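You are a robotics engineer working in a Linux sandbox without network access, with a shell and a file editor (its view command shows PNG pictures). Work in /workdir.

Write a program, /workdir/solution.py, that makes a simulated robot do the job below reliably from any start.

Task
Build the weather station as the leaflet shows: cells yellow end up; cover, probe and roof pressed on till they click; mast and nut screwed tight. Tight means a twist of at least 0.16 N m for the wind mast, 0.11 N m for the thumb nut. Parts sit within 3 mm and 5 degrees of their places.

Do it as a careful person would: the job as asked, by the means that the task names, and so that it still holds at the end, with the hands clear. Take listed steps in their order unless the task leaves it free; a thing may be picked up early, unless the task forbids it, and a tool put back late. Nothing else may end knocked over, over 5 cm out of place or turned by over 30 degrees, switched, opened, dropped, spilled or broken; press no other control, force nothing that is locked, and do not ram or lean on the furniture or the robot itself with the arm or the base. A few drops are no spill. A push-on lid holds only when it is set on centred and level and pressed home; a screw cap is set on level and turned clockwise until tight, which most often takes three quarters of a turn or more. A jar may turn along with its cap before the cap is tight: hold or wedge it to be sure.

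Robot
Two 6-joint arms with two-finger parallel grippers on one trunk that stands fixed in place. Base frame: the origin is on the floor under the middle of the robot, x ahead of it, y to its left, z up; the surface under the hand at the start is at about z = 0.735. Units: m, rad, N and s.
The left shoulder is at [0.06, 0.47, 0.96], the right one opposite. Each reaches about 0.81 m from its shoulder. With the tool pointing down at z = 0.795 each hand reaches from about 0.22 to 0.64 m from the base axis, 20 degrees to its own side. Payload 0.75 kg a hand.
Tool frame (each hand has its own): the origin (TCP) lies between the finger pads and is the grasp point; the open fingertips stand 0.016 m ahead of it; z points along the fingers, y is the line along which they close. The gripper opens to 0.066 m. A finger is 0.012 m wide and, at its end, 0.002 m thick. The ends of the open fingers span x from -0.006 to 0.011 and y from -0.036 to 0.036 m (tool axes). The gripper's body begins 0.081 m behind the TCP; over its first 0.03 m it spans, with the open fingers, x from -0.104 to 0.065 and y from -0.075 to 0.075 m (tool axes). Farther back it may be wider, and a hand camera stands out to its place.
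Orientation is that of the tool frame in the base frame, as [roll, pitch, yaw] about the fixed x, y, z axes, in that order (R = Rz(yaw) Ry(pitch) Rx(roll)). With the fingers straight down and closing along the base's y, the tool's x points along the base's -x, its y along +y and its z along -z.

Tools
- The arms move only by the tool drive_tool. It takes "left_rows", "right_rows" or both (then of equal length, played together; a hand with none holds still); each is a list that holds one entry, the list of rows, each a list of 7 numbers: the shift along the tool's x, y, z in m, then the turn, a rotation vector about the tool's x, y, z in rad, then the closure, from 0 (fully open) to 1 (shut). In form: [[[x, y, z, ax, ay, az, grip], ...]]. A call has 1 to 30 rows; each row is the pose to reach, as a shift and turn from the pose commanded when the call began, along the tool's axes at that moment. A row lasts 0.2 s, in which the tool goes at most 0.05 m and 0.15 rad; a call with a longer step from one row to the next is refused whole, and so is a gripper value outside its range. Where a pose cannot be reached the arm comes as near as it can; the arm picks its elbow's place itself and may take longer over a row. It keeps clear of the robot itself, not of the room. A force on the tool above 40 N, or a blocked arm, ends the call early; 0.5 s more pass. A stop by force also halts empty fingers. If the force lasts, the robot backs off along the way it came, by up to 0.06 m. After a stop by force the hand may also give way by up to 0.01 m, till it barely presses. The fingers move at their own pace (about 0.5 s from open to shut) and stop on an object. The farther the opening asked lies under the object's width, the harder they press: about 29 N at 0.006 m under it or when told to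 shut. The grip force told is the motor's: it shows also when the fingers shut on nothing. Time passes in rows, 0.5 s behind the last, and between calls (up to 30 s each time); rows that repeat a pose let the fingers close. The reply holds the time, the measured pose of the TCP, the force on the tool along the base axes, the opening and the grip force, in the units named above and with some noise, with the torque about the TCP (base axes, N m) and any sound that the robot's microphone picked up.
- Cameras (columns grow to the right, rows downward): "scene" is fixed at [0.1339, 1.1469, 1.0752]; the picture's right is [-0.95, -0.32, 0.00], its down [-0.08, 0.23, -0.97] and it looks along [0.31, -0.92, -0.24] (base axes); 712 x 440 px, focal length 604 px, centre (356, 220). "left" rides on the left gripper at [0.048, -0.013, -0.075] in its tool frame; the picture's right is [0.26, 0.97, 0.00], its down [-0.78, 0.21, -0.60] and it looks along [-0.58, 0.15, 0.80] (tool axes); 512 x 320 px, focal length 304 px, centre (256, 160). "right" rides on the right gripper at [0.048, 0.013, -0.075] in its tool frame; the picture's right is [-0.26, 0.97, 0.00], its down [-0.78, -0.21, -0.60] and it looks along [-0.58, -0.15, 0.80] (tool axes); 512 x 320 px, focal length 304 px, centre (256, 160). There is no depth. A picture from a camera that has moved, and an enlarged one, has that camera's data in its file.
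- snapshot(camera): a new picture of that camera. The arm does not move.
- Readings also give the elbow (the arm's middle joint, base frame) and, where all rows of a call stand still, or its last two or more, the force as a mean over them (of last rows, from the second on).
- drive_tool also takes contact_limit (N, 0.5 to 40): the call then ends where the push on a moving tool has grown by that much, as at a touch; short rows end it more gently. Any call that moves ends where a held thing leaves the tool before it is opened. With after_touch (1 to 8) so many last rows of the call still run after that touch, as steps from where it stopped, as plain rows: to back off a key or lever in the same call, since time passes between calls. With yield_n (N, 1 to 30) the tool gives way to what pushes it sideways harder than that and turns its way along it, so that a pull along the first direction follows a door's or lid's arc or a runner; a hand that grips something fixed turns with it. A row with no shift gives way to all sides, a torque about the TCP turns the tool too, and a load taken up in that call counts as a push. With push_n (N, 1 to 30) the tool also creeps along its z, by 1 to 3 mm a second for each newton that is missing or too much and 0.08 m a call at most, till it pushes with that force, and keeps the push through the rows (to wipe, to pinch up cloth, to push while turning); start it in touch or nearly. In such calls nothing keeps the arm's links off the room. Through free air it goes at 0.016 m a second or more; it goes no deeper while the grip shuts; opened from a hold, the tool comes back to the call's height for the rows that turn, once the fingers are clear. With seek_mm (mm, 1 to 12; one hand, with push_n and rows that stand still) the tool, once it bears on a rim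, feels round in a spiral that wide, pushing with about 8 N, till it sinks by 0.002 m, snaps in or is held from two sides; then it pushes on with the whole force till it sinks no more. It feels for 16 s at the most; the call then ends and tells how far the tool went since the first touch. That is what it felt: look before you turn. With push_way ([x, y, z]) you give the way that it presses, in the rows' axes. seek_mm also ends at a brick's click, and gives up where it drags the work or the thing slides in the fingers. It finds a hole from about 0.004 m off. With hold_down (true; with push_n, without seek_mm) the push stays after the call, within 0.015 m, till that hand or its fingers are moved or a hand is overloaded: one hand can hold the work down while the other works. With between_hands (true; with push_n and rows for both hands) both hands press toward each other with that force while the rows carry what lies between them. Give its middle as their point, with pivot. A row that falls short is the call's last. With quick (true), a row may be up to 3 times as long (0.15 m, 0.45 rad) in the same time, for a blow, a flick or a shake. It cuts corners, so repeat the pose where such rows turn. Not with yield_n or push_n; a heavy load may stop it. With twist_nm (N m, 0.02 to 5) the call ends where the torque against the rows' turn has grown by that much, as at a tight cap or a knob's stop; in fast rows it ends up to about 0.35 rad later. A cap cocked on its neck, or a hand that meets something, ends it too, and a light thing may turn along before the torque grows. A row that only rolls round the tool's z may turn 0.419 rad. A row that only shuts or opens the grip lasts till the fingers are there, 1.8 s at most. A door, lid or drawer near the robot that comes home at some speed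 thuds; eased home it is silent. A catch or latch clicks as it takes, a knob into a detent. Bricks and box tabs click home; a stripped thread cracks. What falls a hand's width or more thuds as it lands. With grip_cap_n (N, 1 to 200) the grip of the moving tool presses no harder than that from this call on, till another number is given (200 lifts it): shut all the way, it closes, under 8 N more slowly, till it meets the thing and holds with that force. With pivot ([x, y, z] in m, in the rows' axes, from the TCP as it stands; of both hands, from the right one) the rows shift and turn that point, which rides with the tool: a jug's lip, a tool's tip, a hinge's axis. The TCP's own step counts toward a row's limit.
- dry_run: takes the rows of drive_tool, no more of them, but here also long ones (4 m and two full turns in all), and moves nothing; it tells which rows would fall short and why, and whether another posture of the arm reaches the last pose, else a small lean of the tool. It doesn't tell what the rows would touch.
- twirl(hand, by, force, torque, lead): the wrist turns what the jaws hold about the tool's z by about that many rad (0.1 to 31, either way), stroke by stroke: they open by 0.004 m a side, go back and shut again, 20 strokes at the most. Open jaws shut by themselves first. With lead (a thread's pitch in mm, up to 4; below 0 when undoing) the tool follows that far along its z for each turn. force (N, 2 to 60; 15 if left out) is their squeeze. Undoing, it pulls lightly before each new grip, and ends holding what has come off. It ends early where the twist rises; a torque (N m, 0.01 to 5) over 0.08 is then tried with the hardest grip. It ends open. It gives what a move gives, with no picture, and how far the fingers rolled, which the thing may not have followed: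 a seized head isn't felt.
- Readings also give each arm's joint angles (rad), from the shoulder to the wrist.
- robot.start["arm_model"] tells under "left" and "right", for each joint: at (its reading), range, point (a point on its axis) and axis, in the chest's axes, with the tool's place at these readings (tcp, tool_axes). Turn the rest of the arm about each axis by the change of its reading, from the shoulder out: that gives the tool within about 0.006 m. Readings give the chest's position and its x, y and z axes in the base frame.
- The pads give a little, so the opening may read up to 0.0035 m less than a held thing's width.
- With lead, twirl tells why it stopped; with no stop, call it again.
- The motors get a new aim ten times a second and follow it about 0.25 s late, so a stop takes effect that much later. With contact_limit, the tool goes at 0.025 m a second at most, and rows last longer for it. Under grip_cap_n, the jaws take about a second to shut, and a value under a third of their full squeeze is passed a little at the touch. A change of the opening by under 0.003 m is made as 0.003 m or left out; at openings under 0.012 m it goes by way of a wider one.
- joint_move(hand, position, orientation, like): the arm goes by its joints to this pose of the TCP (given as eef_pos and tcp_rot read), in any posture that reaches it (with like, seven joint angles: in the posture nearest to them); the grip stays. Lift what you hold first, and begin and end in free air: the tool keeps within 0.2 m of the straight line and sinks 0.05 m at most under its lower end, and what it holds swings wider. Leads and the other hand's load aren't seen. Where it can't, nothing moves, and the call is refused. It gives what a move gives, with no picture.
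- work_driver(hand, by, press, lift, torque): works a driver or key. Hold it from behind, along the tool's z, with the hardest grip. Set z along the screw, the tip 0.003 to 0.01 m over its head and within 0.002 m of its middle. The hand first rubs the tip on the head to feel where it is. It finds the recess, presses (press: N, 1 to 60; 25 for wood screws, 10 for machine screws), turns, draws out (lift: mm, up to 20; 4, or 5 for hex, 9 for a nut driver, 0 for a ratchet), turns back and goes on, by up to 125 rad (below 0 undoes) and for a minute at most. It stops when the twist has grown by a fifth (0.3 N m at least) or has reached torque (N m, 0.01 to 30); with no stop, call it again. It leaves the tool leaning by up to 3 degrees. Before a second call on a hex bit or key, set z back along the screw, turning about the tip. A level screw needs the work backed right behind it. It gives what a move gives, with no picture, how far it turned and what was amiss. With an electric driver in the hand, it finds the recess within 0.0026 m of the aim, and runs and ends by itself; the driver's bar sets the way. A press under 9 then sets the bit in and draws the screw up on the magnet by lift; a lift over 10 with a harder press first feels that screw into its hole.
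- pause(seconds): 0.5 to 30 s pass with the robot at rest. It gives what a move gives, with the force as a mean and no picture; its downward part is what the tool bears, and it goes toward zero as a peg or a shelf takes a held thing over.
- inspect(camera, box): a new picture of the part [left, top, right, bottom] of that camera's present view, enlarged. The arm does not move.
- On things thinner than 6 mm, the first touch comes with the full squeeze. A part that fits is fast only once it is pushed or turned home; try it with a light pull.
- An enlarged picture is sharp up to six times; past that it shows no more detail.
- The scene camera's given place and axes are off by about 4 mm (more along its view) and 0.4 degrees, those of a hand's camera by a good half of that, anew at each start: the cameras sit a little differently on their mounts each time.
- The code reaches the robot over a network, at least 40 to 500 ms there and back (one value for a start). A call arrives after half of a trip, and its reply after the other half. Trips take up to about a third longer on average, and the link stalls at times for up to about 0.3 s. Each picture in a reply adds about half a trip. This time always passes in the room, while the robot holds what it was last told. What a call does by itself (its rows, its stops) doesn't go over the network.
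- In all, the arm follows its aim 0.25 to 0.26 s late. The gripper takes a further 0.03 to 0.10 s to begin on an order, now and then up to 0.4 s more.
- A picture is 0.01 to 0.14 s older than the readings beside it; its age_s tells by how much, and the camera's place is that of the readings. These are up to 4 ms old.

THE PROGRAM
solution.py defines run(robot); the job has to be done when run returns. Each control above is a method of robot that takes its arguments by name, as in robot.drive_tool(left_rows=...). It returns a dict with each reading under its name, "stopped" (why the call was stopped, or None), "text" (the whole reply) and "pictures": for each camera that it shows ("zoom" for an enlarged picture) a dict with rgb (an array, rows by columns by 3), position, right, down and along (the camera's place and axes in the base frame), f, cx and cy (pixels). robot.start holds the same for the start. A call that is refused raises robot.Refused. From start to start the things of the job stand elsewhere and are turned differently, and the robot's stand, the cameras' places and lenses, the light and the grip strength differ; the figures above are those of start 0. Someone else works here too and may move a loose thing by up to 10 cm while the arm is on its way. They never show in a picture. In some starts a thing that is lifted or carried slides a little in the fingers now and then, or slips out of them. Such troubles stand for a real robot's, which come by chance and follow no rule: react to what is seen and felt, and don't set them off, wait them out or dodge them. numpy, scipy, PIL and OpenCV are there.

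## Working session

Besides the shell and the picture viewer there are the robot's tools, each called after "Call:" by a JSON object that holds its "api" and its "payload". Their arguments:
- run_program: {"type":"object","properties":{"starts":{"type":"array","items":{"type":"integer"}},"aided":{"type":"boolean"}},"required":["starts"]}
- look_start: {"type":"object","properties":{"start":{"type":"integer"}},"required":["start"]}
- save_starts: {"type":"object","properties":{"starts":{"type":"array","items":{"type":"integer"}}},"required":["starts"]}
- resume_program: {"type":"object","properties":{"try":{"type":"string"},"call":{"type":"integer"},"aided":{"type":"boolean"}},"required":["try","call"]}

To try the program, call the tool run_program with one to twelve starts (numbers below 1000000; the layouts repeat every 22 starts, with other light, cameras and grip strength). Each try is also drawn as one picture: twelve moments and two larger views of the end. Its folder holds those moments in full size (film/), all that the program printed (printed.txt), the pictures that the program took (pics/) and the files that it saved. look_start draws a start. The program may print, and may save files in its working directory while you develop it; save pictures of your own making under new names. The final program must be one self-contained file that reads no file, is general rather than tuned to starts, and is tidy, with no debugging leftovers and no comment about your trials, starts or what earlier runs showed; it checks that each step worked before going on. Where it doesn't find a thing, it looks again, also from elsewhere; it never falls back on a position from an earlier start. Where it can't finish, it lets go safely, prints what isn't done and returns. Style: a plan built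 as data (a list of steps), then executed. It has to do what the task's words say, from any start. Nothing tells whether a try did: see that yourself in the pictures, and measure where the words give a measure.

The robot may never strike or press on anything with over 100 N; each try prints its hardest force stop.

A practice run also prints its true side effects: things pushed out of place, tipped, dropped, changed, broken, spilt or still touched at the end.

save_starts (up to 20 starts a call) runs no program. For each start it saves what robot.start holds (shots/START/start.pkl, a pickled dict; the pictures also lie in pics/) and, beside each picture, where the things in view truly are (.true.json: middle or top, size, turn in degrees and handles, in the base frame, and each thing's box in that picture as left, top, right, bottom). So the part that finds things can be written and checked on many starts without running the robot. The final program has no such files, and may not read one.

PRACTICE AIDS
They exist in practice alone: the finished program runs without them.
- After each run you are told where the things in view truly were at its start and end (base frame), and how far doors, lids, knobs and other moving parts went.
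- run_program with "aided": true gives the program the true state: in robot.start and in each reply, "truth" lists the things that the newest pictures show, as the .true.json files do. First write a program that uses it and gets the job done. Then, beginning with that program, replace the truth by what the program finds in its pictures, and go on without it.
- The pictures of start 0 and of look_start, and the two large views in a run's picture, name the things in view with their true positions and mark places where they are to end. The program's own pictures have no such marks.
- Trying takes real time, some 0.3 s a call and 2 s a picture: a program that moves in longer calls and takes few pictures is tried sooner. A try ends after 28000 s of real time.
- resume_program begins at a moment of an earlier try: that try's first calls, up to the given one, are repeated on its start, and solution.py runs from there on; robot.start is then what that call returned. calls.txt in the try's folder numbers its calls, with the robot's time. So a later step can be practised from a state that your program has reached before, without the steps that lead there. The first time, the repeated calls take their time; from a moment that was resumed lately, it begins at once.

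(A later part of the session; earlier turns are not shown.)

```bash
cd /workdir && cat src/a_base.py src/b_shapes.py
```

```text
"""Builds the weather station of the leaflet with two arms.

The hands first survey the table; the same pictures calibrate both arms.  Every
part is a small solid model that is fitted to the pictures, whether it lies on
the table, sits in a hand or is already in place.  PLAN lists the steps.

Poses are 4x4 matrices in the calibrated base frame; units are m, rad, N and s.
"""
import functools
import itertools
import math
from dataclasses import dataclass, field

import cv2
import numpy as np
from scipy import ndimage
from scipy.spatial import ConvexHull, cKDTree
from scipy.spatial.transform import Rotation

MM = 0.001
DEG = math.pi / 180
UP = np.array([0.0, 0.0, 1.0])
HANDS = ("left", "right")


class Trouble(Exception):
    """A step did not work out; the message says why."""


# ------------------------------------------------------------------ geometry

def rot_x(a):
    c, s = math.cos(a), math.sin(a)
    return np.array([[1, 0, 0], [0, c, -s], [0, s, c]])


def rot_y(a):
    c, s = math.cos(a), math.sin(a)
    return np.array([[c, 0, s], [0, 1, 0], [-s, 0, c]])


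def rot_z(a):
    c, s = math.cos(a), math.sin(a)
    return np.array([[c, -s, 0], [s, c, 0], [0, 0, 1]])


def rot(vector):
    return cv2.Rodrigues(np.asarray(vector, float))[0]


def rotvec(matrix):
    return Rotation.from_matrix(matrix).as_rotvec()


def pose(position=(0, 0, 0), rotation=None):
    T = np.eye(4)
    T[:3, 3] = position
    if rotation is not None:
        T[:3, :3] = rotation
    return T


def inv(T):
    return pose(-T[:3, :3].T @ T[:3, 3], T[:3, :3].T)


def apply(T, points):
    return np.asarray(points) @ T[:3, :3].T + T[:3, 3]


def shifted(T, shift):
    T = T.copy()
    T[..., :3, 3] += shift
    return T


def turned(T, vector, about):
    """T turned by a rotation vector about a point."""
    R = rot(vector)
    return pose(about + R @ (T[:3, 3] - about), R @ T[:3, :3])


def between(A, B, share):
    turn = rotvec(B[:3, :3] @ A[:3, :3].T)
    return pose(A[:3, 3] + share * (B[:3, 3] - A[:3, 3]), rot(share * turn) @ A[:3, :3])


def difference(A, B):
    """The shift and the turn that lead from pose A to pose B."""
    return np.r_[B[:3, 3] - A[:3, 3], rotvec(B[:3, :3] @ A[:3, :3].T)]


def norm(v):
    return float(np.linalg.norm(v))


def unit(v):
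    return np.asarray(v, float) / max(norm(v), 1e-12)


def swing(a, b):
    """The shortest rotation vector that takes direction a to direction b."""
    axis = np.cross(a, b)
    if norm(axis) < 1e-9:
        axis = np.cross(a, [0.6, 0.8, 0.0]) if np.dot(a, b) < 0 else axis
    return unit(axis) * math.atan2(norm(np.cross(a, b)), np.dot(a, b))


def wrap(angle):
    return (angle + math.pi) % (2 * math.pi) - math.pi


def heading(v):
    return math.atan2(v[1], v[0])


def lean(T):
    """The angle between a pose's z axis and the vertical."""
    return math.acos(np.clip(T[2, 2], -1, 1))


def pointing(azimuth, tilt=0.0, roll=0.0):
    """Tool axes: fingers down, then tipped by `tilt` toward `azimuth`."""
    return rot_z(azimuth) @ rot_y(math.pi - tilt) @ rot_z(roll)


def skew(v):
    S = np.zeros(v.shape[:-1] + (3, 3))
    S[..., 0, 1], S[..., 0, 2], S[..., 1, 2] = -v[..., 2], v[..., 1], -v[..., 0]
    return S - np.swapaxes(S, -1, -2)


# ---------------------------------------------------------------- kinematics

UPPER_ARM, FOREARM, WRIST, ELBOW_OFFSET = 0.30594, 0.3, 0.1997, 0.1974
# The part of each joint's range that is used; it keeps off the singular postures.
JOINT_LOW = np.array([-2.4, -1.2, 0.30, -2.3, 0.20, -2.95])
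JOINT_HIGH = np.array([2.4, 1.19, 2.7, 2.3, 2.12, 2.95])
FULL_OPENING = 0.066


def arm_points(shoulder, q):
    """Elbow, wrist centre and forearm axes at joint angles q."""
    A, upper, fore = rot_z(q[0]), q[1] + ELBOW_OFFSET, q[1] + q[2]
    elbow = shoulder + UPPER_ARM * A @ [math.sin(upper), 0, math.cos(upper)]
    wrist = elbow + FOREARM * A @ [math.sin(fore), 0, math.cos(fore)]
    return elbow, wrist, A @ rot_y(fore)


def forward(shoulder, q):
    _, wrist, R = arm_points(shoulder, q)
    R = R @ rot_z(q[3]) @ rot_y(q[4]) @ rot_z(q[5])
    return pose(wrist + WRIST * R[:, 2], R)


def inverse(shoulder, T):
    """Elbow-up joint angles for one pose or an array of them; beyond its reach the arm comes out straight."""
    x, y, z = np.moveaxis(T[..., :3, 3] - WRIST * T[..., :3, 2] - shoulder, -1, 0)
    out, base = np.hypot(x, y), np.arctan2(y, x)
    span = np.hypot(out, z)
    upper = np.arctan2(out, z) - np.arccos(np.minimum((UPPER_ARM ** 2 + span ** 2 - FOREARM ** 2) / (2 * UPPER_ARM * span), 1))
    fore = np.arctan2(out - UPPER_ARM * np.sin(upper), z - UPPER_ARM * np.cos(upper))
    (cb, cf), (sb, sf), (ex, ey, ez) = np.cos([base, fore]), np.sin([base, fore]), np.moveaxis(T[..., :3, :3], (-2, -1), (0, 1))
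    ahead = cb * ex + sb * ey
    u, v, w = cf * ahead[2] - sf * ez[2], cb * ey[2] - sb * ex[2], sf * ahead + cf * ez
    return np.stack([base, upper - ELBOW_OFFSET, fore - upper + ELBOW_OFFSET,
                     np.arctan2(v, u), np.arctan2(np.hypot(u, v), w[2]), np.arctan2(w[1], -w[0])], -1)


def joint_margin(q):
    return np.minimum(q - JOINT_LOW, JOINT_HIGH - q).min(-1)


def camera_pose(picture):
    axes = np.array([picture["right"], picture["down"], picture["along"]], float).T
    u, _, vt = np.linalg.svd(axes)
    return pose(picture["position"], u @ vt)


# -------------------------------------------------------------------- shapes

class Piece:
    """A convex solid, or (with `facing`) a flat mark seen from that side only."""

    def __init__(self, points, colour, facing=None):
        self.points, self.colour, self.facing = np.asarray(points, float), colour, facing
        self.middle = (self.points.min(0) + self.points.max(0)) / 2
        self.radius = np.linalg.norm(self.points - self.middle, axis=1).max()
        if facing is None:
            self.hull = ConvexHull(self.points)
            self.planes = np.unique(np.round(self.hull.equations, 6), axis=0)

    def entry(self, origin, rays):
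        """How far along each ray the solid begins; infinite where the ray misses it."""
        slope = rays @ self.planes[:, :3].T
        slope[np.abs(slope) < 1e-12] = 1e-12
        depth = -(self.planes[:, :3] @ origin + self.planes[:, 3]) / slope
        near, far = np.where(slope < 0, depth, 0).max(1), np.where(slope > 0, depth, np.inf).min(1)
        return np.where(near < far, near, np.inf)

    def distance(self, points):
        return (points @ self.planes[:, :3].T + self.planes[:, 3]).max(-1)

    def skin(self, spacing):
        """Points spread over the surface."""
        points = []
        for a, b, c in self.points[self.hull.simplices]:
            n, m = (math.ceil(norm(side) / spacing) + 1 for side in (b - a, c - a))
            u, v = np.meshgrid(np.linspace(0, 1, n), np.linspace(0, 1, m))
            inside = u + v <= 1 + 1e-9
            points.append(a + np.outer(u[inside], b - a) + np.outer(v[inside], c - a))
        points = np.vstack(points)
        return points[np.unique(np.round(points / spacing), axis=0, return_index=True)[1]]


def circle(radius, z, sides=40):
    a = np.linspace(0, 2 * math.pi, sides, endpoint=False)
    return np.c_[radius * np.cos(a), radius * np.sin(a), np.full(sides, z)]


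def lathe(colour, *profile, at=(0, 0, 0), axes=np.eye(3), sides=40):
    """A turned piece from (radius, height) pairs; all in mm."""
    return Piece((np.vstack([circle(r, z, sides) for r, z in profile]) @ axes.T + at) * MM, colour)


def block(colour, xs, ys, zs, axes=np.eye(3)):
    return Piece(np.array(list(itertools.product(xs, ys, zs))) @ axes.T * MM, colour)


def loft(colour, *layers):
    """A piece through rectangles, each given as (height, x range, y range) in mm."""
    return Piece(np.array([(x, y, z) for z, xs, ys in layers for x in xs for y in ys]) * MM, colour)


def rounded(colour, half_x, half_y, corner, *profile):
    """A box with round corners from (inset, height) pairs in mm."""
    rings = [circle(corner - inset, z, 16) @ rot_z(11.25 * DEG) for inset, z in profile]
    return Piece(np.vstack([c + np.sign(c) * [half_x - corner, half_y - corner, 0] for c in rings]) * MM, colour)


def hole(radius, z, at=(0, 0, 0), facing=1):
    return Piece((circle(radius, z, 24) + at) * MM, "shade", facing * UP)


class Shape:
    def __init__(self, *pieces):
        self.pieces = pieces
        self.solids = [p for p in pieces if p.facing is None]
        self.points = np.vstack([p.points for p in self.solids])
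        self.middle = (self.points.min(0) + self.points.max(0)) / 2
        self.radius = np.linalg.norm(self.points - self.middle, axis=1).max()
        self.height = self.points[:, 2].max()

    def skin(self):
        return np.vstack([p.skin(3 * MM if p.radius < 0.1 else p.radius / 25) for p in self.solids])

    def distance(self, points):
        """How far points lie outside the shape (rather too little); below zero inside."""
        return np.min([p.distance(points) for p in self.solids], 0)


def rotor_pieces():
    yield from (lathe("black", (10.8, 0), (10.8, 30)), hole(4.6, 30))
    cup = [(13.2 * math.cos(a), 13.2 * math.sin(a) - 1.2) for a in np.radians([0, 20, 40, 60, 78])]
    for A in (rot_z(k * 120 * DEG) for k in range(3)):
        yield block("black", (9, 39), (-1.7, 1.7), (12.1, 15.5), A)
        yield lathe("black", *cup, at=A @ [50.1, 0, 13.8], axes=A @ rot_x(90 * DEG), sides=20)


def vane_pieces():
    fin = ((-51.7, 0.7), (-51.7, 12.6), (-68.6, 39), (-88, 39), (-81.7, 0.7))
    return (lathe("red", (11, 0), (11, 22.7)), hole(4.6, 22.7),
            block("red", (-51.7, 43.1), (-2.2, 2.2), (2.2, 6.7)),
            lathe("steel", (2.2, 43.1), (4.8, 47.1), (4.8, 59.7), (0.5, 78),
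                  at=(0, 0, 4.5), axes=rot_y(90 * DEG), sides=16),
            Piece(np.array([(x, y, z) for x, z in fin for y in (-1, 1)]) * MM, "red"))


# The sockets' places along the base, in mm.
TEMP, HOLDER, WIND, RAIN, CELL_STEP = -110, -35, 35, 110, 9.27

# Each shape stands upright on its origin.
SHAPES = {
    "cell": Shape(lathe("black", (7, 0), (7, 35)), lathe("yellow", (7, 35), (7, 47.6))),
    "cover": Shape(rounded("blue", 23.3, 13.7, 3, (0, 0), (0, 53), (1.5, 55))),
    "probe": Shape(lathe("red", (6.8, 10), (6.8, 70), (5.3, 72)), lathe("steel", (2.8, 0), (2.8, 10), sides=20)),
    "louvre": Shape(lathe("white", (26, 0), (26, 8.1), (9, 13)), hole(7.5, 13)),
    "roof": Shape(lathe("blue", (26, 0), (26, 11), (20, 14.5), (11, 18), (2, 19))),
    "tube": Shape(lathe("grey", (17, 0), (17, 70))),
    "funnel": Shape(lathe("black", (13.5, 0), (13.5, 8.5)),
                    lathe("black", (17.7, 8.5), (17.7, 13), (26, 21.5), (26, 31))),
    "mast": Shape(lathe("black", (13.8, 10), (13.8, 26)), lathe("steel", (9, 26), (9, 98.3)),
                  lathe("steel", (3.9, 98.3), (3.9, 168), (2.7, 170)),
                  lathe("steel", (2.3, 0), (3, 0.8), (3, 10), sides=20)),
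    "rotor": Shape(*rotor_pieces()),
    "ring": Shape(lathe("white", (10.2, 0), (11, 0.8), (11, 7.2), (10.2, 8)), hole(4.3, 8)),
    "vane": Shape(*vane_pieces()),
    "nut": Shape(lathe("blue", (13, 0), (13, 13.2), (11, 16))),
    "base": Shape(rounded("grey", 150, 42.4, 4, (0, 0), (0, 24), (2, 26)),
                  lathe("black", (14.8, 26), (14.8, 37.5), at=(TEMP, 0, 0)), hole(3, 37.5, (TEMP, 0, 0)),
                  block("black", (HOLDER - 19.5, HOLDER + 19.5), (-10.3, 10.3), (26, 60)),
                  hole(7.25, 60, (HOLDER - CELL_STEP, 0, 0)), hole(7.25, 60, (HOLDER + CELL_STEP, 0, 0)),
                  lathe("black", (14.8, 26), (14.8, 37.5), at=(WIND, 0, 0)), hole(3.9, 37.5, (WIND, 0, 0)),
                  lathe("black", (21.4, 26), (21.4, 43.5), at=(RAIN, 0, 0))),
    # The mat and what belongs to it share one origin, under the base's middle.
    "mat": Shape(block("mat", (-430, 430), (-150, 150), (-9, 0))),
    "rack": Shape(block("wood", (-337, -193), (71, 109), (0, 19))),
    "stand": Shape(block("wood", (208, 242), (-17, 17), (0, 15))),
    "peg": Shape(lathe("wood", (3.5, 0), (3.5, 14), at=(176, 105, 0), sides=8)),
    "leaflet": Shape(loft("paper", (-9, (-235, 235), (168, 337)), (270, (-235, 235), (329, 337)))),
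}
MAT_THICKNESS = 9 * MM
# Parts that may stand in a holder on the mat: the holder, and the part's place there in mm.
HOMES = {"probe": ("rack", (-215, 90, 6)), "mast": ("stand", (225, 0, 5)), "vane": ("peg", (176, 105, 0))}
HOLDERS = [holder for holder, _ in HOMES.values()]

FINGER_TIP = ((16, (-1.1, 8.8), (0, 1.7)), (-44, (-21.8, 20.6), (5.4, 28.5)))
FINGER_ROOT = ((-41, (-20, 20), (5, 27)), (-48, (-22, 28), (5, 31)), (-56, (-24, 31), (5.5, 34)),
               (-66, (-24, 30), (6, 37)), (-82, (-22, 20), (7, 42)))
HAND_BODY = (block("black", (-20, 22), (-75, 75), (-112, -80)),
             block("black", (-35, 35), (-35, 35), (-235, -105)),
             loft("black", (-85, (-104, -60), (-23, 23)), (-140, (-112, -20), (-23, 23))),
             loft("black", (-70, (40, 66), (-30, 30)), (-100, (20, 66), (-30, 30))))
LIMB = Shape(block("black", (-36, 36), (-36, 36), (-30, 330)))


def fingers(colour, width, *lofts):
    """Both fingers' pieces at an opening in mm."""
    return [loft(colour, *[(z, xs, [side * (y + width / 2) for y in ys]) for z, xs, ys in layers])
            for layers in lofts for side in (1, -1)]


@functools.cache
def hand_shape(width):
    """The gripper in its tool frame at an opening in whole mm."""
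    return Shape(*fingers("black", width, FINGER_TIP, FINGER_ROOT), *HAND_BODY)


class Thing:
    """A shape at a pose T."""

    def __init__(self, kind, T, shape=None):
        self.kind, self.T, self.shape = kind, T, shape or SHAPES[kind]

    @property
    def middle(self):
        return apply(self.T, self.shape.middle)

    def at(self, T):
        return Thing(self.kind, T, self.shape)
```

```bash
cd /workdir && cat src/c_fit.py src/d_calib.py
```

```text
# ------------------------------------------------------- pictures and fitting

def sigmoid(x):
    return 0.5 + 0.5 * np.tanh(0.5 * x)


def likeness(rgb, colour):
    """How much balanced pixels look like a colour of the kit, from 0 to 1."""
    r, g, b = np.moveaxis(np.log(rgb + 6.0), -1, 0)
    light, warm = np.log(rgb.mean(-1) + 6.0), r - b
    if colour == "blue":
        return sigmoid((-warm - 0.35) / 0.09)
    if colour == "red":
        return sigmoid((r - g - 0.60) / 0.07)
    if colour == "yellow":
        return sigmoid((g - b - 0.58) / 0.07) * sigmoid((0.42 - (r - g)) / 0.05)
    if colour == "mat":
        return sigmoid((r - g - 0.23) / 0.02) * sigmoid((0.5 - (r - g)) / 0.04) * sigmoid((warm - 0.5) / 0.05)
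    if colour == "black":
        return sigmoid((math.log(68) - light) / 0.16) * sigmoid((0.5 - warm) / 0.1)
    if colour == "shade":
        return np.full(light.shape, 0.6)
    plain = sigmoid((0.21 - warm) / 0.05) * sigmoid((warm + 0.4) / 0.06)
    if colour == "white":
        return plain * sigmoid((light - math.log(115)) / 0.2)
    return plain * sigmoid((light - math.log(66)) / 0.16)


def contrast_cues(rgb, colour):
    """Measures that fall by about 1 where a part of this colour gives way to its background."""
    r, g, b = np.moveaxis(np.log(rgb + 6.0), -1, 0)
    light, warm = np.log(rgb.mean(-1) + 6.0), r - b
    return np.array({"blue": [-warm / 0.3], "red": [(r - g) / 0.25], "yellow": [(g - b) / 0.25],
                     "black": [-(light + 0.6 * warm) / 0.5], "shade": [-light / 0.25],
                     "white": [-abs(warm) / 0.15, light / 0.4], "grey": [-abs(warm) / 0.2, light / 0.7],
                     "mat": [(r - g) / 0.12, -light / 0.4]}[colour])


class View:
    """A picture with its camera's pose, and the mask of what no hand hides."""

    def __init__(self, rgb, f, centre, T, arm=None, q=None):
        self.rgb, self.f, self.centre, self.T = np.asarray(rgb), f, np.asarray(centre, float), T
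        self.arm, self.q = arm, q
        self.size = np.array(self.rgb.shape[1::-1])
        self.free = np.ones(self.rgb.shape[:2], bool)
        self.gain = np.ones(3, np.float32)

    @property
    def eye(self):
        return self.T[:3, 3]

    def project(self, points):
        local = (np.asarray(points) - self.T[:3, 3]) @ self.T[:3, :3]
        return local[..., :2] / np.maximum(local[..., 2:], 0.004) * self.f + self.centre

    def rays(self, pixels):
        return np.c_[(pixels - self.centre) / self.f, np.ones(len(pixels))] @ self.T[:3, :3].T

    def depth(self, points):
        return (np.asarray(points) - self.T[:3, 3]) @ self.T[:3, 2]

    def may_show(self, thing):
        depth = self.depth(thing.middle)
        return depth > 0.03 and (np.abs(self.project(thing.middle) - self.size / 2)
                                 < self.size / 2 + 1.3 * thing.shape.radius * self.f / depth).all()

    def shows(self, pixels):
        """Whether pixels lie in the picture, clear of the hands."""
        inside = ((pixels >= 1) & (pixels < self.size - 1)).all(-1)
        u, v = np.moveaxis(np.clip(pixels, 0, self.size - 1).astype(int), -1, 0)
        return inside & self.free[v, u]

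    def colours(self, pixels):
        """The balanced colours at a two-dimensional array of pixels."""
        return cv2.remap(self.rgb, (pixels - 0.5).astype(np.float32), None, cv2.INTER_LINEAR,
                         borderMode=cv2.BORDER_REPLICATE) * self.gain

    def cover(self, point_sets, grow=0):
        """The mask of the pixels that these convex point sets cover."""
        mask = np.zeros(self.free.shape, np.uint8)
        for points in point_sets:
            if self.depth(points).max() > 0.01:
                corners = np.clip(self.project(points) - 0.5, -30000, 30000) * 16
                cv2.fillConvexPoly(mask, cv2.convexHull(corners.astype(np.int32)), 1, shift=4)
        if grow:
            return cv2.distanceTransform(1 - mask, cv2.DIST_L2, 3) <= grow
        return mask > 0


def in_line(eye, thing, others):
    """The (piece, pose) pairs of other things that show close to this thing, as seen from a point."""
    sight, found = thing.middle - eye, []

    def close(middle, radius):
        offset = middle - eye
        angle = math.acos(max(-1.0, min(1.0, unit(offset) @ unit(sight))))
        return angle < 1.1 * (radius / norm(offset) + thing.shape.radius / norm(sight))

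    def carries_camera(other):
        return other.kind == "hand" and other.shape.distance(apply(inv(other.T), eye)) < 12 * MM

    for other in others:
        if other is not thing and close(other.middle, other.shape.radius) and not carries_camera(other):
            found += [(p, other.T) for p in other.shape.solids if close(apply(other.T, p.middle), p.radius)]
    return found


def outline(view, thing, around, count=90):
    """Points on the thing's visible contours: places, outward normals, piece numbers."""
    eye, shape, found = view.eye, thing.shape, []
    spacing = np.clip(6 * shape.radius * view.f / view.depth(thing.middle) / count, 2, 14)
    for number, piece in enumerate(shape.pieces):
        points = apply(thing.T, piece.points)
        if piece.facing is not None and unit(eye - points[0]) @ thing.T[:3, :3] @ piece.facing < 0.3:
            continue
        pixels = view.project(points)
        first = cv2.convexHull(pixels.astype(np.float32), returnPoints=False)[:, 0]
        second = np.roll(first, -1)
        sides = pixels[second] - pixels[first]
        lengths = np.linalg.norm(sides, axis=1) + 1e-9
        ends = np.cumsum(lengths)
        along = np.arange(spacing / 2, ends[-1], spacing)
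        k = np.searchsorted(ends, along)
        share = (1 - (ends[k] - along) / lengths[k])[:, None]
        found.append(np.c_[points[first[k]] * (1 - share) + points[second[k]] * share,
                           sides[k][:, ::-1] * [1, -1] / lengths[k, None], np.full(len(k), number)])
    found = np.vstack(found)
    found = found[view.shows(view.project(found[:, :3]))]
    places, normals, numbers = found[:, :3], found[:, 3:5], found[:, 5].astype(int)
    colours = np.array([p.colour for p in shape.pieces])[numbers]
    depth = view.depth(places)
    rays = view.rays(view.project(places) + normals * np.maximum(1.0, 0.3 * MM * view.f / depth)[:, None])
    visible = np.ones(len(places), bool)
    for piece, T in [(p, thing.T) for p in shape.solids] + around:
        entry = piece.entry((eye - T[:3, 3]) @ T[:3, :3], rays @ T[:3, :3])
        visible &= (entry > depth - 1.5 * MM) & ~(np.isfinite(entry) & (colours == piece.colour))
    return places[visible], normals[visible], numbers[visible]


def find_edges(view, pixels, normals, colours, reach):
    """Searches along each normal for the edge of that colour: offsets in pixels, and weights."""
    step, side = max(0.5, reach / 12), 4
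    count = math.ceil(reach / step) + side + 1
    offsets = np.arange(-count, count + 1) * step
    line = pixels[:, None] + offsets[None, :, None] * normals[:, None]
    across = normals[:, None, ::-1] * [1, -1] * step
    rgb = sum(view.colours(line + k * across) for k in (-1.5, 0, 1.5)) / 3
    level = np.sqrt(rgb + 8.0)
    level = np.concatenate([level, 1.5 * (level[..., :1] - level[..., 2:])], -1)
    slope = np.linalg.norm(ndimage.gaussian_filter1d(level, 1.0, axis=1, order=1), axis=2)
    fitting = np.full(slope.shape, 0.6)
    for colour in set(colours) - {"steel"}:
        smooth = ndimage.uniform_filter1d(rgb[colours == colour], 3, axis=1)
        cue, like = contrast_cues(smooth, colour), likeness(smooth, colour)
        drop = (np.roll(cue, side - 1, 2) - np.roll(cue, 1 - side, 2)).max(0).clip(0, 1)
        fitting[colours == colour] = drop * (0.35 + 0.65 * np.roll(like, side - 1, 1)) \
            * (1 - 0.7 * np.roll(like, 1 - side, 1))
    peak = (slope >= np.roll(slope, 1, 1)) & (slope >= np.roll(slope, -1, 1)) & (np.abs(offsets) <= reach)
    clear = ndimage.minimum_filter1d(view.shows(line), 2 * side - 1, axis=1)
    strength = slope / (slope + 0.25) * fitting * peak * clear
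    best = np.argmax(strength * np.exp(-0.5 * (offsets / reach) ** 2), 1).clip(1, len(offsets) - 2)
    rows = np.arange(len(best))
    a, b, c = (slope[rows, best + k] for k in (-1, 0, 1))
    fine = np.clip(0.5 * (a - c) / np.minimum(a - 2 * b + c, -1e-6), -0.5, 0.5)
    weight = strength[rows, best]
    return offsets[best] + fine * step, np.where(weight > 0.08, weight, 0.0)


def belief(thing, shift, turn, axes=np.eye(3)):
    """A prior for fit(): the present pose, with its spread along and about the given axes."""
    frame = np.kron(np.eye(2), axes)
    spread = np.r_[np.broadcast_to(shift, 3), np.broadcast_to(turn, 3)]
    return thing.T.copy(), frame @ np.diag(spread ** -2.0) @ frame.T


def fit(beliefs, views, scene=(), reaches=(3, 2, 1.2, 0.8), wobble=0.4 * MM, riders=()):
    """Moves things until their contours lie on the pictures' edges.

    `beliefs` maps each thing to its prior, `reaches` are the search widths in mm,
    and each picture may shift as a whole by about `wobble`.  The `riders` move with
    the first thing and lend it their contours.  Returns, for each thing, the share
    of its contour points that found an edge, and their number.
    """
    things = list(beliefs)
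    scene = things + [t for t in scene if t not in beliefs]
    members = list(enumerate(things)) + [(0, rider) for rider in riders]
    size, slips = 6 * len(things) + 2 * len(views), np.zeros((len(views), 2))
    for reach in np.array(reaches) * MM:
        terms = []
        for (i, thing), (j, view) in itertools.product(members, enumerate(views)):
            if not view.may_show(thing):
                continue
            places, normals, numbers = outline(view, thing, in_line(view.eye, thing, scene))
            if len(places) < 4:
                continue
            scale = view.f / view.depth(thing.middle)
            pixels, wide = view.project(places), max(reach * scale, 1.6)
            colours = np.array([p.colour for p in thing.shape.pieces])[numbers]
            offsets, weights = find_edges(view, pixels + slips[j] * scale, normals, colours, wide)
            back = np.c_[normals, -((pixels - view.centre) * normals).sum(1) / view.f] @ view.T[:3, :3].T
            back *= (view.f / view.depth(places))[:, None]
            J = np.zeros((len(places), size))
            J[:, 6 * i:6 * i + 6] = np.c_[back, np.cross(places - things[i].middle, back)]
            J[:, size - 2 * len(views) + 2 * j:][:, :2] = normals * scale
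            noise = math.hypot(0.3, 0.08 * MM * scale) * math.sqrt(max(1.0, len(places) / 12))
            terms.append((i, J, offsets, weights / noise ** 2, max(0.25 * wide, 0.6), scale))
        H0, g0 = np.zeros((size, size)), np.zeros(size)
        for i, thing in enumerate(things):
            T, stiffness = beliefs[thing]
            centre = pose(thing.shape.middle)
            H0[6 * i:6 * i + 6, 6 * i:6 * i + 6] = stiffness
            g0[6 * i:6 * i + 6] = stiffness @ difference(thing.T @ centre, T @ centre)
        rest = np.arange(6 * len(things), size)
        H0[rest, rest], g0[rest] = wobble ** -2, -slips.ravel() * wobble ** -2
        step = np.zeros(size)
        for soft in (4, 2, 1, 1, 1):
            H, g = H0.copy(), g0.copy()
            for _, J, offsets, weights, width, _ in terms:
                w = weights / (1 + ((offsets - J @ step) / (soft * width)) ** 2) ** 2
                H, g = H + J.T * w @ J, g + J.T * w @ offsets
            step = np.linalg.solve(H, g)
        for i, thing in members[::-1]:
            thing.T = shifted(turned(thing.T, step[6 * i + 3:6 * i + 6], things[i].middle), step[6 * i:6 * i + 3])
        slips += step[rest].reshape(-1, 2)
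    support = {}
    for i, thing in enumerate(things):
        hits = [(weights > 0) & (np.abs(offsets - J @ step) < max(0.9, 0.45 * MM * scale))
                for k, J, offsets, weights, _, scale in terms if k == i]
        hits = np.concatenate(hits) if hits else np.zeros(1, bool)
        support[thing] = float(hits.mean()), int(hits.sum())
    return support


# --------------------------------------------------------------- calibration

def find_tracks(views):
    """Features that several views share, as lists of (view index, ray)."""
    sift, found = cv2.SIFT_create(nfeatures=700, contrastThreshold=0.025), []
    for view in views:
        grey = cv2.cvtColor(view.rgb, cv2.COLOR_RGB2GRAY)
        grey = cv2.resize(grey, None, fx=2, fy=2, interpolation=cv2.INTER_CUBIC)
        free = cv2.resize(view.free.astype(np.uint8), grey.shape[::-1])
        keys, traits = sift.detectAndCompute(grey, cv2.erode(free, np.ones((13, 13))))
        pixels = (np.array([k.pt for k in keys]).reshape(-1, 2) + 0.25) / 2
        found.append(((pixels - view.centre) / view.f, traits))
    parent, matcher = {}, cv2.BFMatcher()

    def root(node):
        while parent.setdefault(node, node) != node:
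            parent[node] = node = parent[parent[node]]
        return node

    for i, j in itertools.combinations(range(len(views)), 2):
        (rays_i, traits_i), (rays_j, traits_j) = found[i], found[j]
        if min(len(rays_i), len(rays_j)) < 15 or views[i].T[:3, 2] @ views[j].T[:3, 2] < 0.7:
            continue
        pairs = np.array([(a.queryIdx, a.trainIdx) for a, b in matcher.knnMatch(traits_i, traits_j, k=2)
                          if a.distance < 0.65 * b.distance])
        if len(pairs) < 12:
            continue
        _, good = cv2.findEssentialMat(rays_i[pairs[:, 0]], rays_j[pairs[:, 1]], np.eye(3),
                                       cv2.RANSAC, 0.995, 0.7 / views[i].f)
        if good is not None and good.sum() >= 10:
            for a, b in pairs[good.ravel() > 0]:
                parent[root((i, a))] = root((j, b))
    groups = {}
    for node in list(parent):
        groups.setdefault(root(node), []).append(node)
    return [[(i, found[i][0][k]) for i, k in group] for group in groups.values()
            if 3 <= len(group) == len({i for i, _ in group})]


def triangulate(rays):
    """The point nearest to (origin, direction) rays."""
    A, b = np.eye(3) * 1e-9, np.zeros(3)
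    for origin, direction in rays:
        M = np.eye(3) - np.outer(unit(direction), unit(direction))
        A, b = A + M, b + M @ origin
    return np.linalg.solve(A, b)


def seat_camera(arm, views):
    """Finds where the camera sits on its hand from the fingertips that all views show."""
    mean = View(np.mean([v.rgb for v in views], 0, np.float32), views[0].f, views[0].centre, arm.mount)
    ends = [p.points[p.points[:, 2] > 0] for p in fingers("shade", arm.width / MM, FINGER_TIP)]
    mean.free = mean.cover(ends, grow=60)
    tips = Thing("fingers", np.eye(4), Shape(*fingers("shade", arm.width / MM, FINGER_TIP)))
    support, _ = fit({tips: belief(tips, 4 * MM, 0.003)}, [mean], (), (7, 5, 3, 2, 1, 0.6), 1e-6)[tips]
    if support < 0.6:
        raise Trouble(f"the {arm.name} camera does not show its fingertips")
    arm.mount = inv(tips.T) @ arm.mount


def calibrate(arms, views, tracks, levelling=None):
    """Bundle adjustment: finds each arm's joint offsets, and moves the views to their true places.

    `levelling` is a motion of the whole scene after which the features' heights are right.
    """
    points = np.array([triangulate([(views[i].T[:3, 3], views[i].T[:3, :3] @ np.r_[ray, 1]) for i, ray in t])
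                       for t in tracks]).reshape(-1, 3)
    keep = (points[:, 2] > 0.6) & (points[:, 2] < 1.1) & (np.abs(points[:, :2]).max(1) < 1.2)
    tracks, points = [t for t, k in zip(tracks, keep) if k], points[keep]
    if len(tracks) < 100:
        raise Trouble("the survey pictures share too few features to calibrate the arms")
    of_view = np.array([i for t in tracks for i, _ in t])
    of_point = np.array([j for j, t in enumerate(tracks) for _ in t])
    seen = np.array([ray for t in tracks for _, ray in t])
    n, m, f = len(views), len(tracks), views[0].f
    cameras = np.array([view.T for view in views])
    heights = None if levelling is None else apply(levelling, points)[:, 2]
    spread = np.r_[0.02, 0.02, 0.02, 0.06, 0.06, 0.1, [0.3 * MM] * 3, [0.005] * 3]
    errors = np.array([arm.errors for arm in arms])
    stiffness = np.r_[[0.3 * MM] * 3, [0.05 * DEG] * 3] ** -2.0
    size = 6 * n + errors.size

    for turn in range(0 if heights is None else 14, 24):
        R, offset = cameras[of_view, :3, :3], points[of_point] - cameras[of_view, :3, 3]
        local = np.einsum("nji,nj->ni", R, offset)
        miss = (local[:, :2] / local[:, 2:] - seen) * f
        weight = 1 / (1 + (miss ** 2).sum(1) / max(0.4, 12 * 0.78 ** turn) ** 2) / 0.5 ** 2
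        lens = np.zeros((len(seen), 2, 3))
        lens[:, 0, 0] = lens[:, 1, 1] = f / local[:, 2]
        lens[:, :, 2] = -f * local[:, :2] / local[:, 2:] ** 2
        by_point = lens @ R.transpose(0, 2, 1)
        by_camera = np.concatenate([-by_point, by_point @ skew(offset)], 2)
        wp = by_point.transpose(0, 2, 1) * weight[:, None, None]
        wc = by_camera.transpose(0, 2, 1) * weight[:, None, None]
        Hp, gp, mixed = np.tile(100 * np.eye(3), (m, 1, 1)), np.zeros((m, 3)), np.zeros((n, m, 6, 3))
        np.add.at(Hp, of_point, wp @ by_point)
        np.add.at(gp, of_point, (wp @ miss[..., None])[..., 0])
        if heights is not None:
            firmness = 1 / ((2 * MM) ** 2 + (points[:, 2] - heights) ** 2)
            Hp[:, 2, 2] += firmness
            gp[:, 2] += firmness * (points[:, 2] - heights)
        mixed[of_view, of_point] = wc @ by_point
        Hp = np.linalg.inv(Hp)
        reduced = (mixed @ Hp).transpose(0, 2, 1, 3).reshape(6 * n, -1)
        mixed = mixed.transpose(0, 2, 1, 3).reshape(6 * n, -1)
        H, g = np.zeros((size, size)), np.zeros(size)
        H[:6 * n, :6 * n], g[:6 * n] = -reduced @ mixed.T, -reduced @ gp.ravel()
        H[6 * n:, 6 * n:] = np.diag(np.tile(spread ** -2.0, len(arms)))
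        g[6 * n:] = (errors / spread ** 2).ravel()
        for i, view in enumerate(views):
            own, mine, a = np.arange(6 * i, 6 * i + 6), of_view == i, arms.index(view.arm)
            H[np.ix_(own, own)] += (wc[mine] @ by_camera[mine]).sum(0)
            g[own] += (wc[mine] @ miss[mine][..., None]).sum(0).ravel()
            model = view.arm.camera_at(view.q, errors[a])
            slopes = [difference(model, view.arm.camera_at(view.q, errors[a] + d)) / 1e-4
                      for d in 1e-4 * np.eye(len(spread))]
            J = np.c_[np.eye(6), -np.array(slopes).T]
            both = np.r_[own, 6 * n + a * len(spread) + np.arange(len(spread))]
            H[np.ix_(both, both)] += J.T * stiffness @ J
            g[both] += J.T * stiffness @ difference(model, cameras[i])
        step = -np.linalg.solve(H, g)
        points -= (Hp @ (gp + (mixed.T @ step[:6 * n]).reshape(m, 3))[..., None])[..., 0]
        errors += step[6 * n:].reshape(errors.shape)
        for T, d in zip(cameras, step[:6 * n].reshape(n, 6)):
            T[:] = pose(T[:3, 3] + d[:3], rot(d[3:]) @ T[:3, :3])
    if np.median(np.linalg.norm(miss, axis=1)) > 0.8:
        raise Trouble("the arms' calibration did not settle")
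    for arm, error in zip(arms, errors):
        arm.errors = error
    for view, T in zip(views, cameras):
        view.T = T
```

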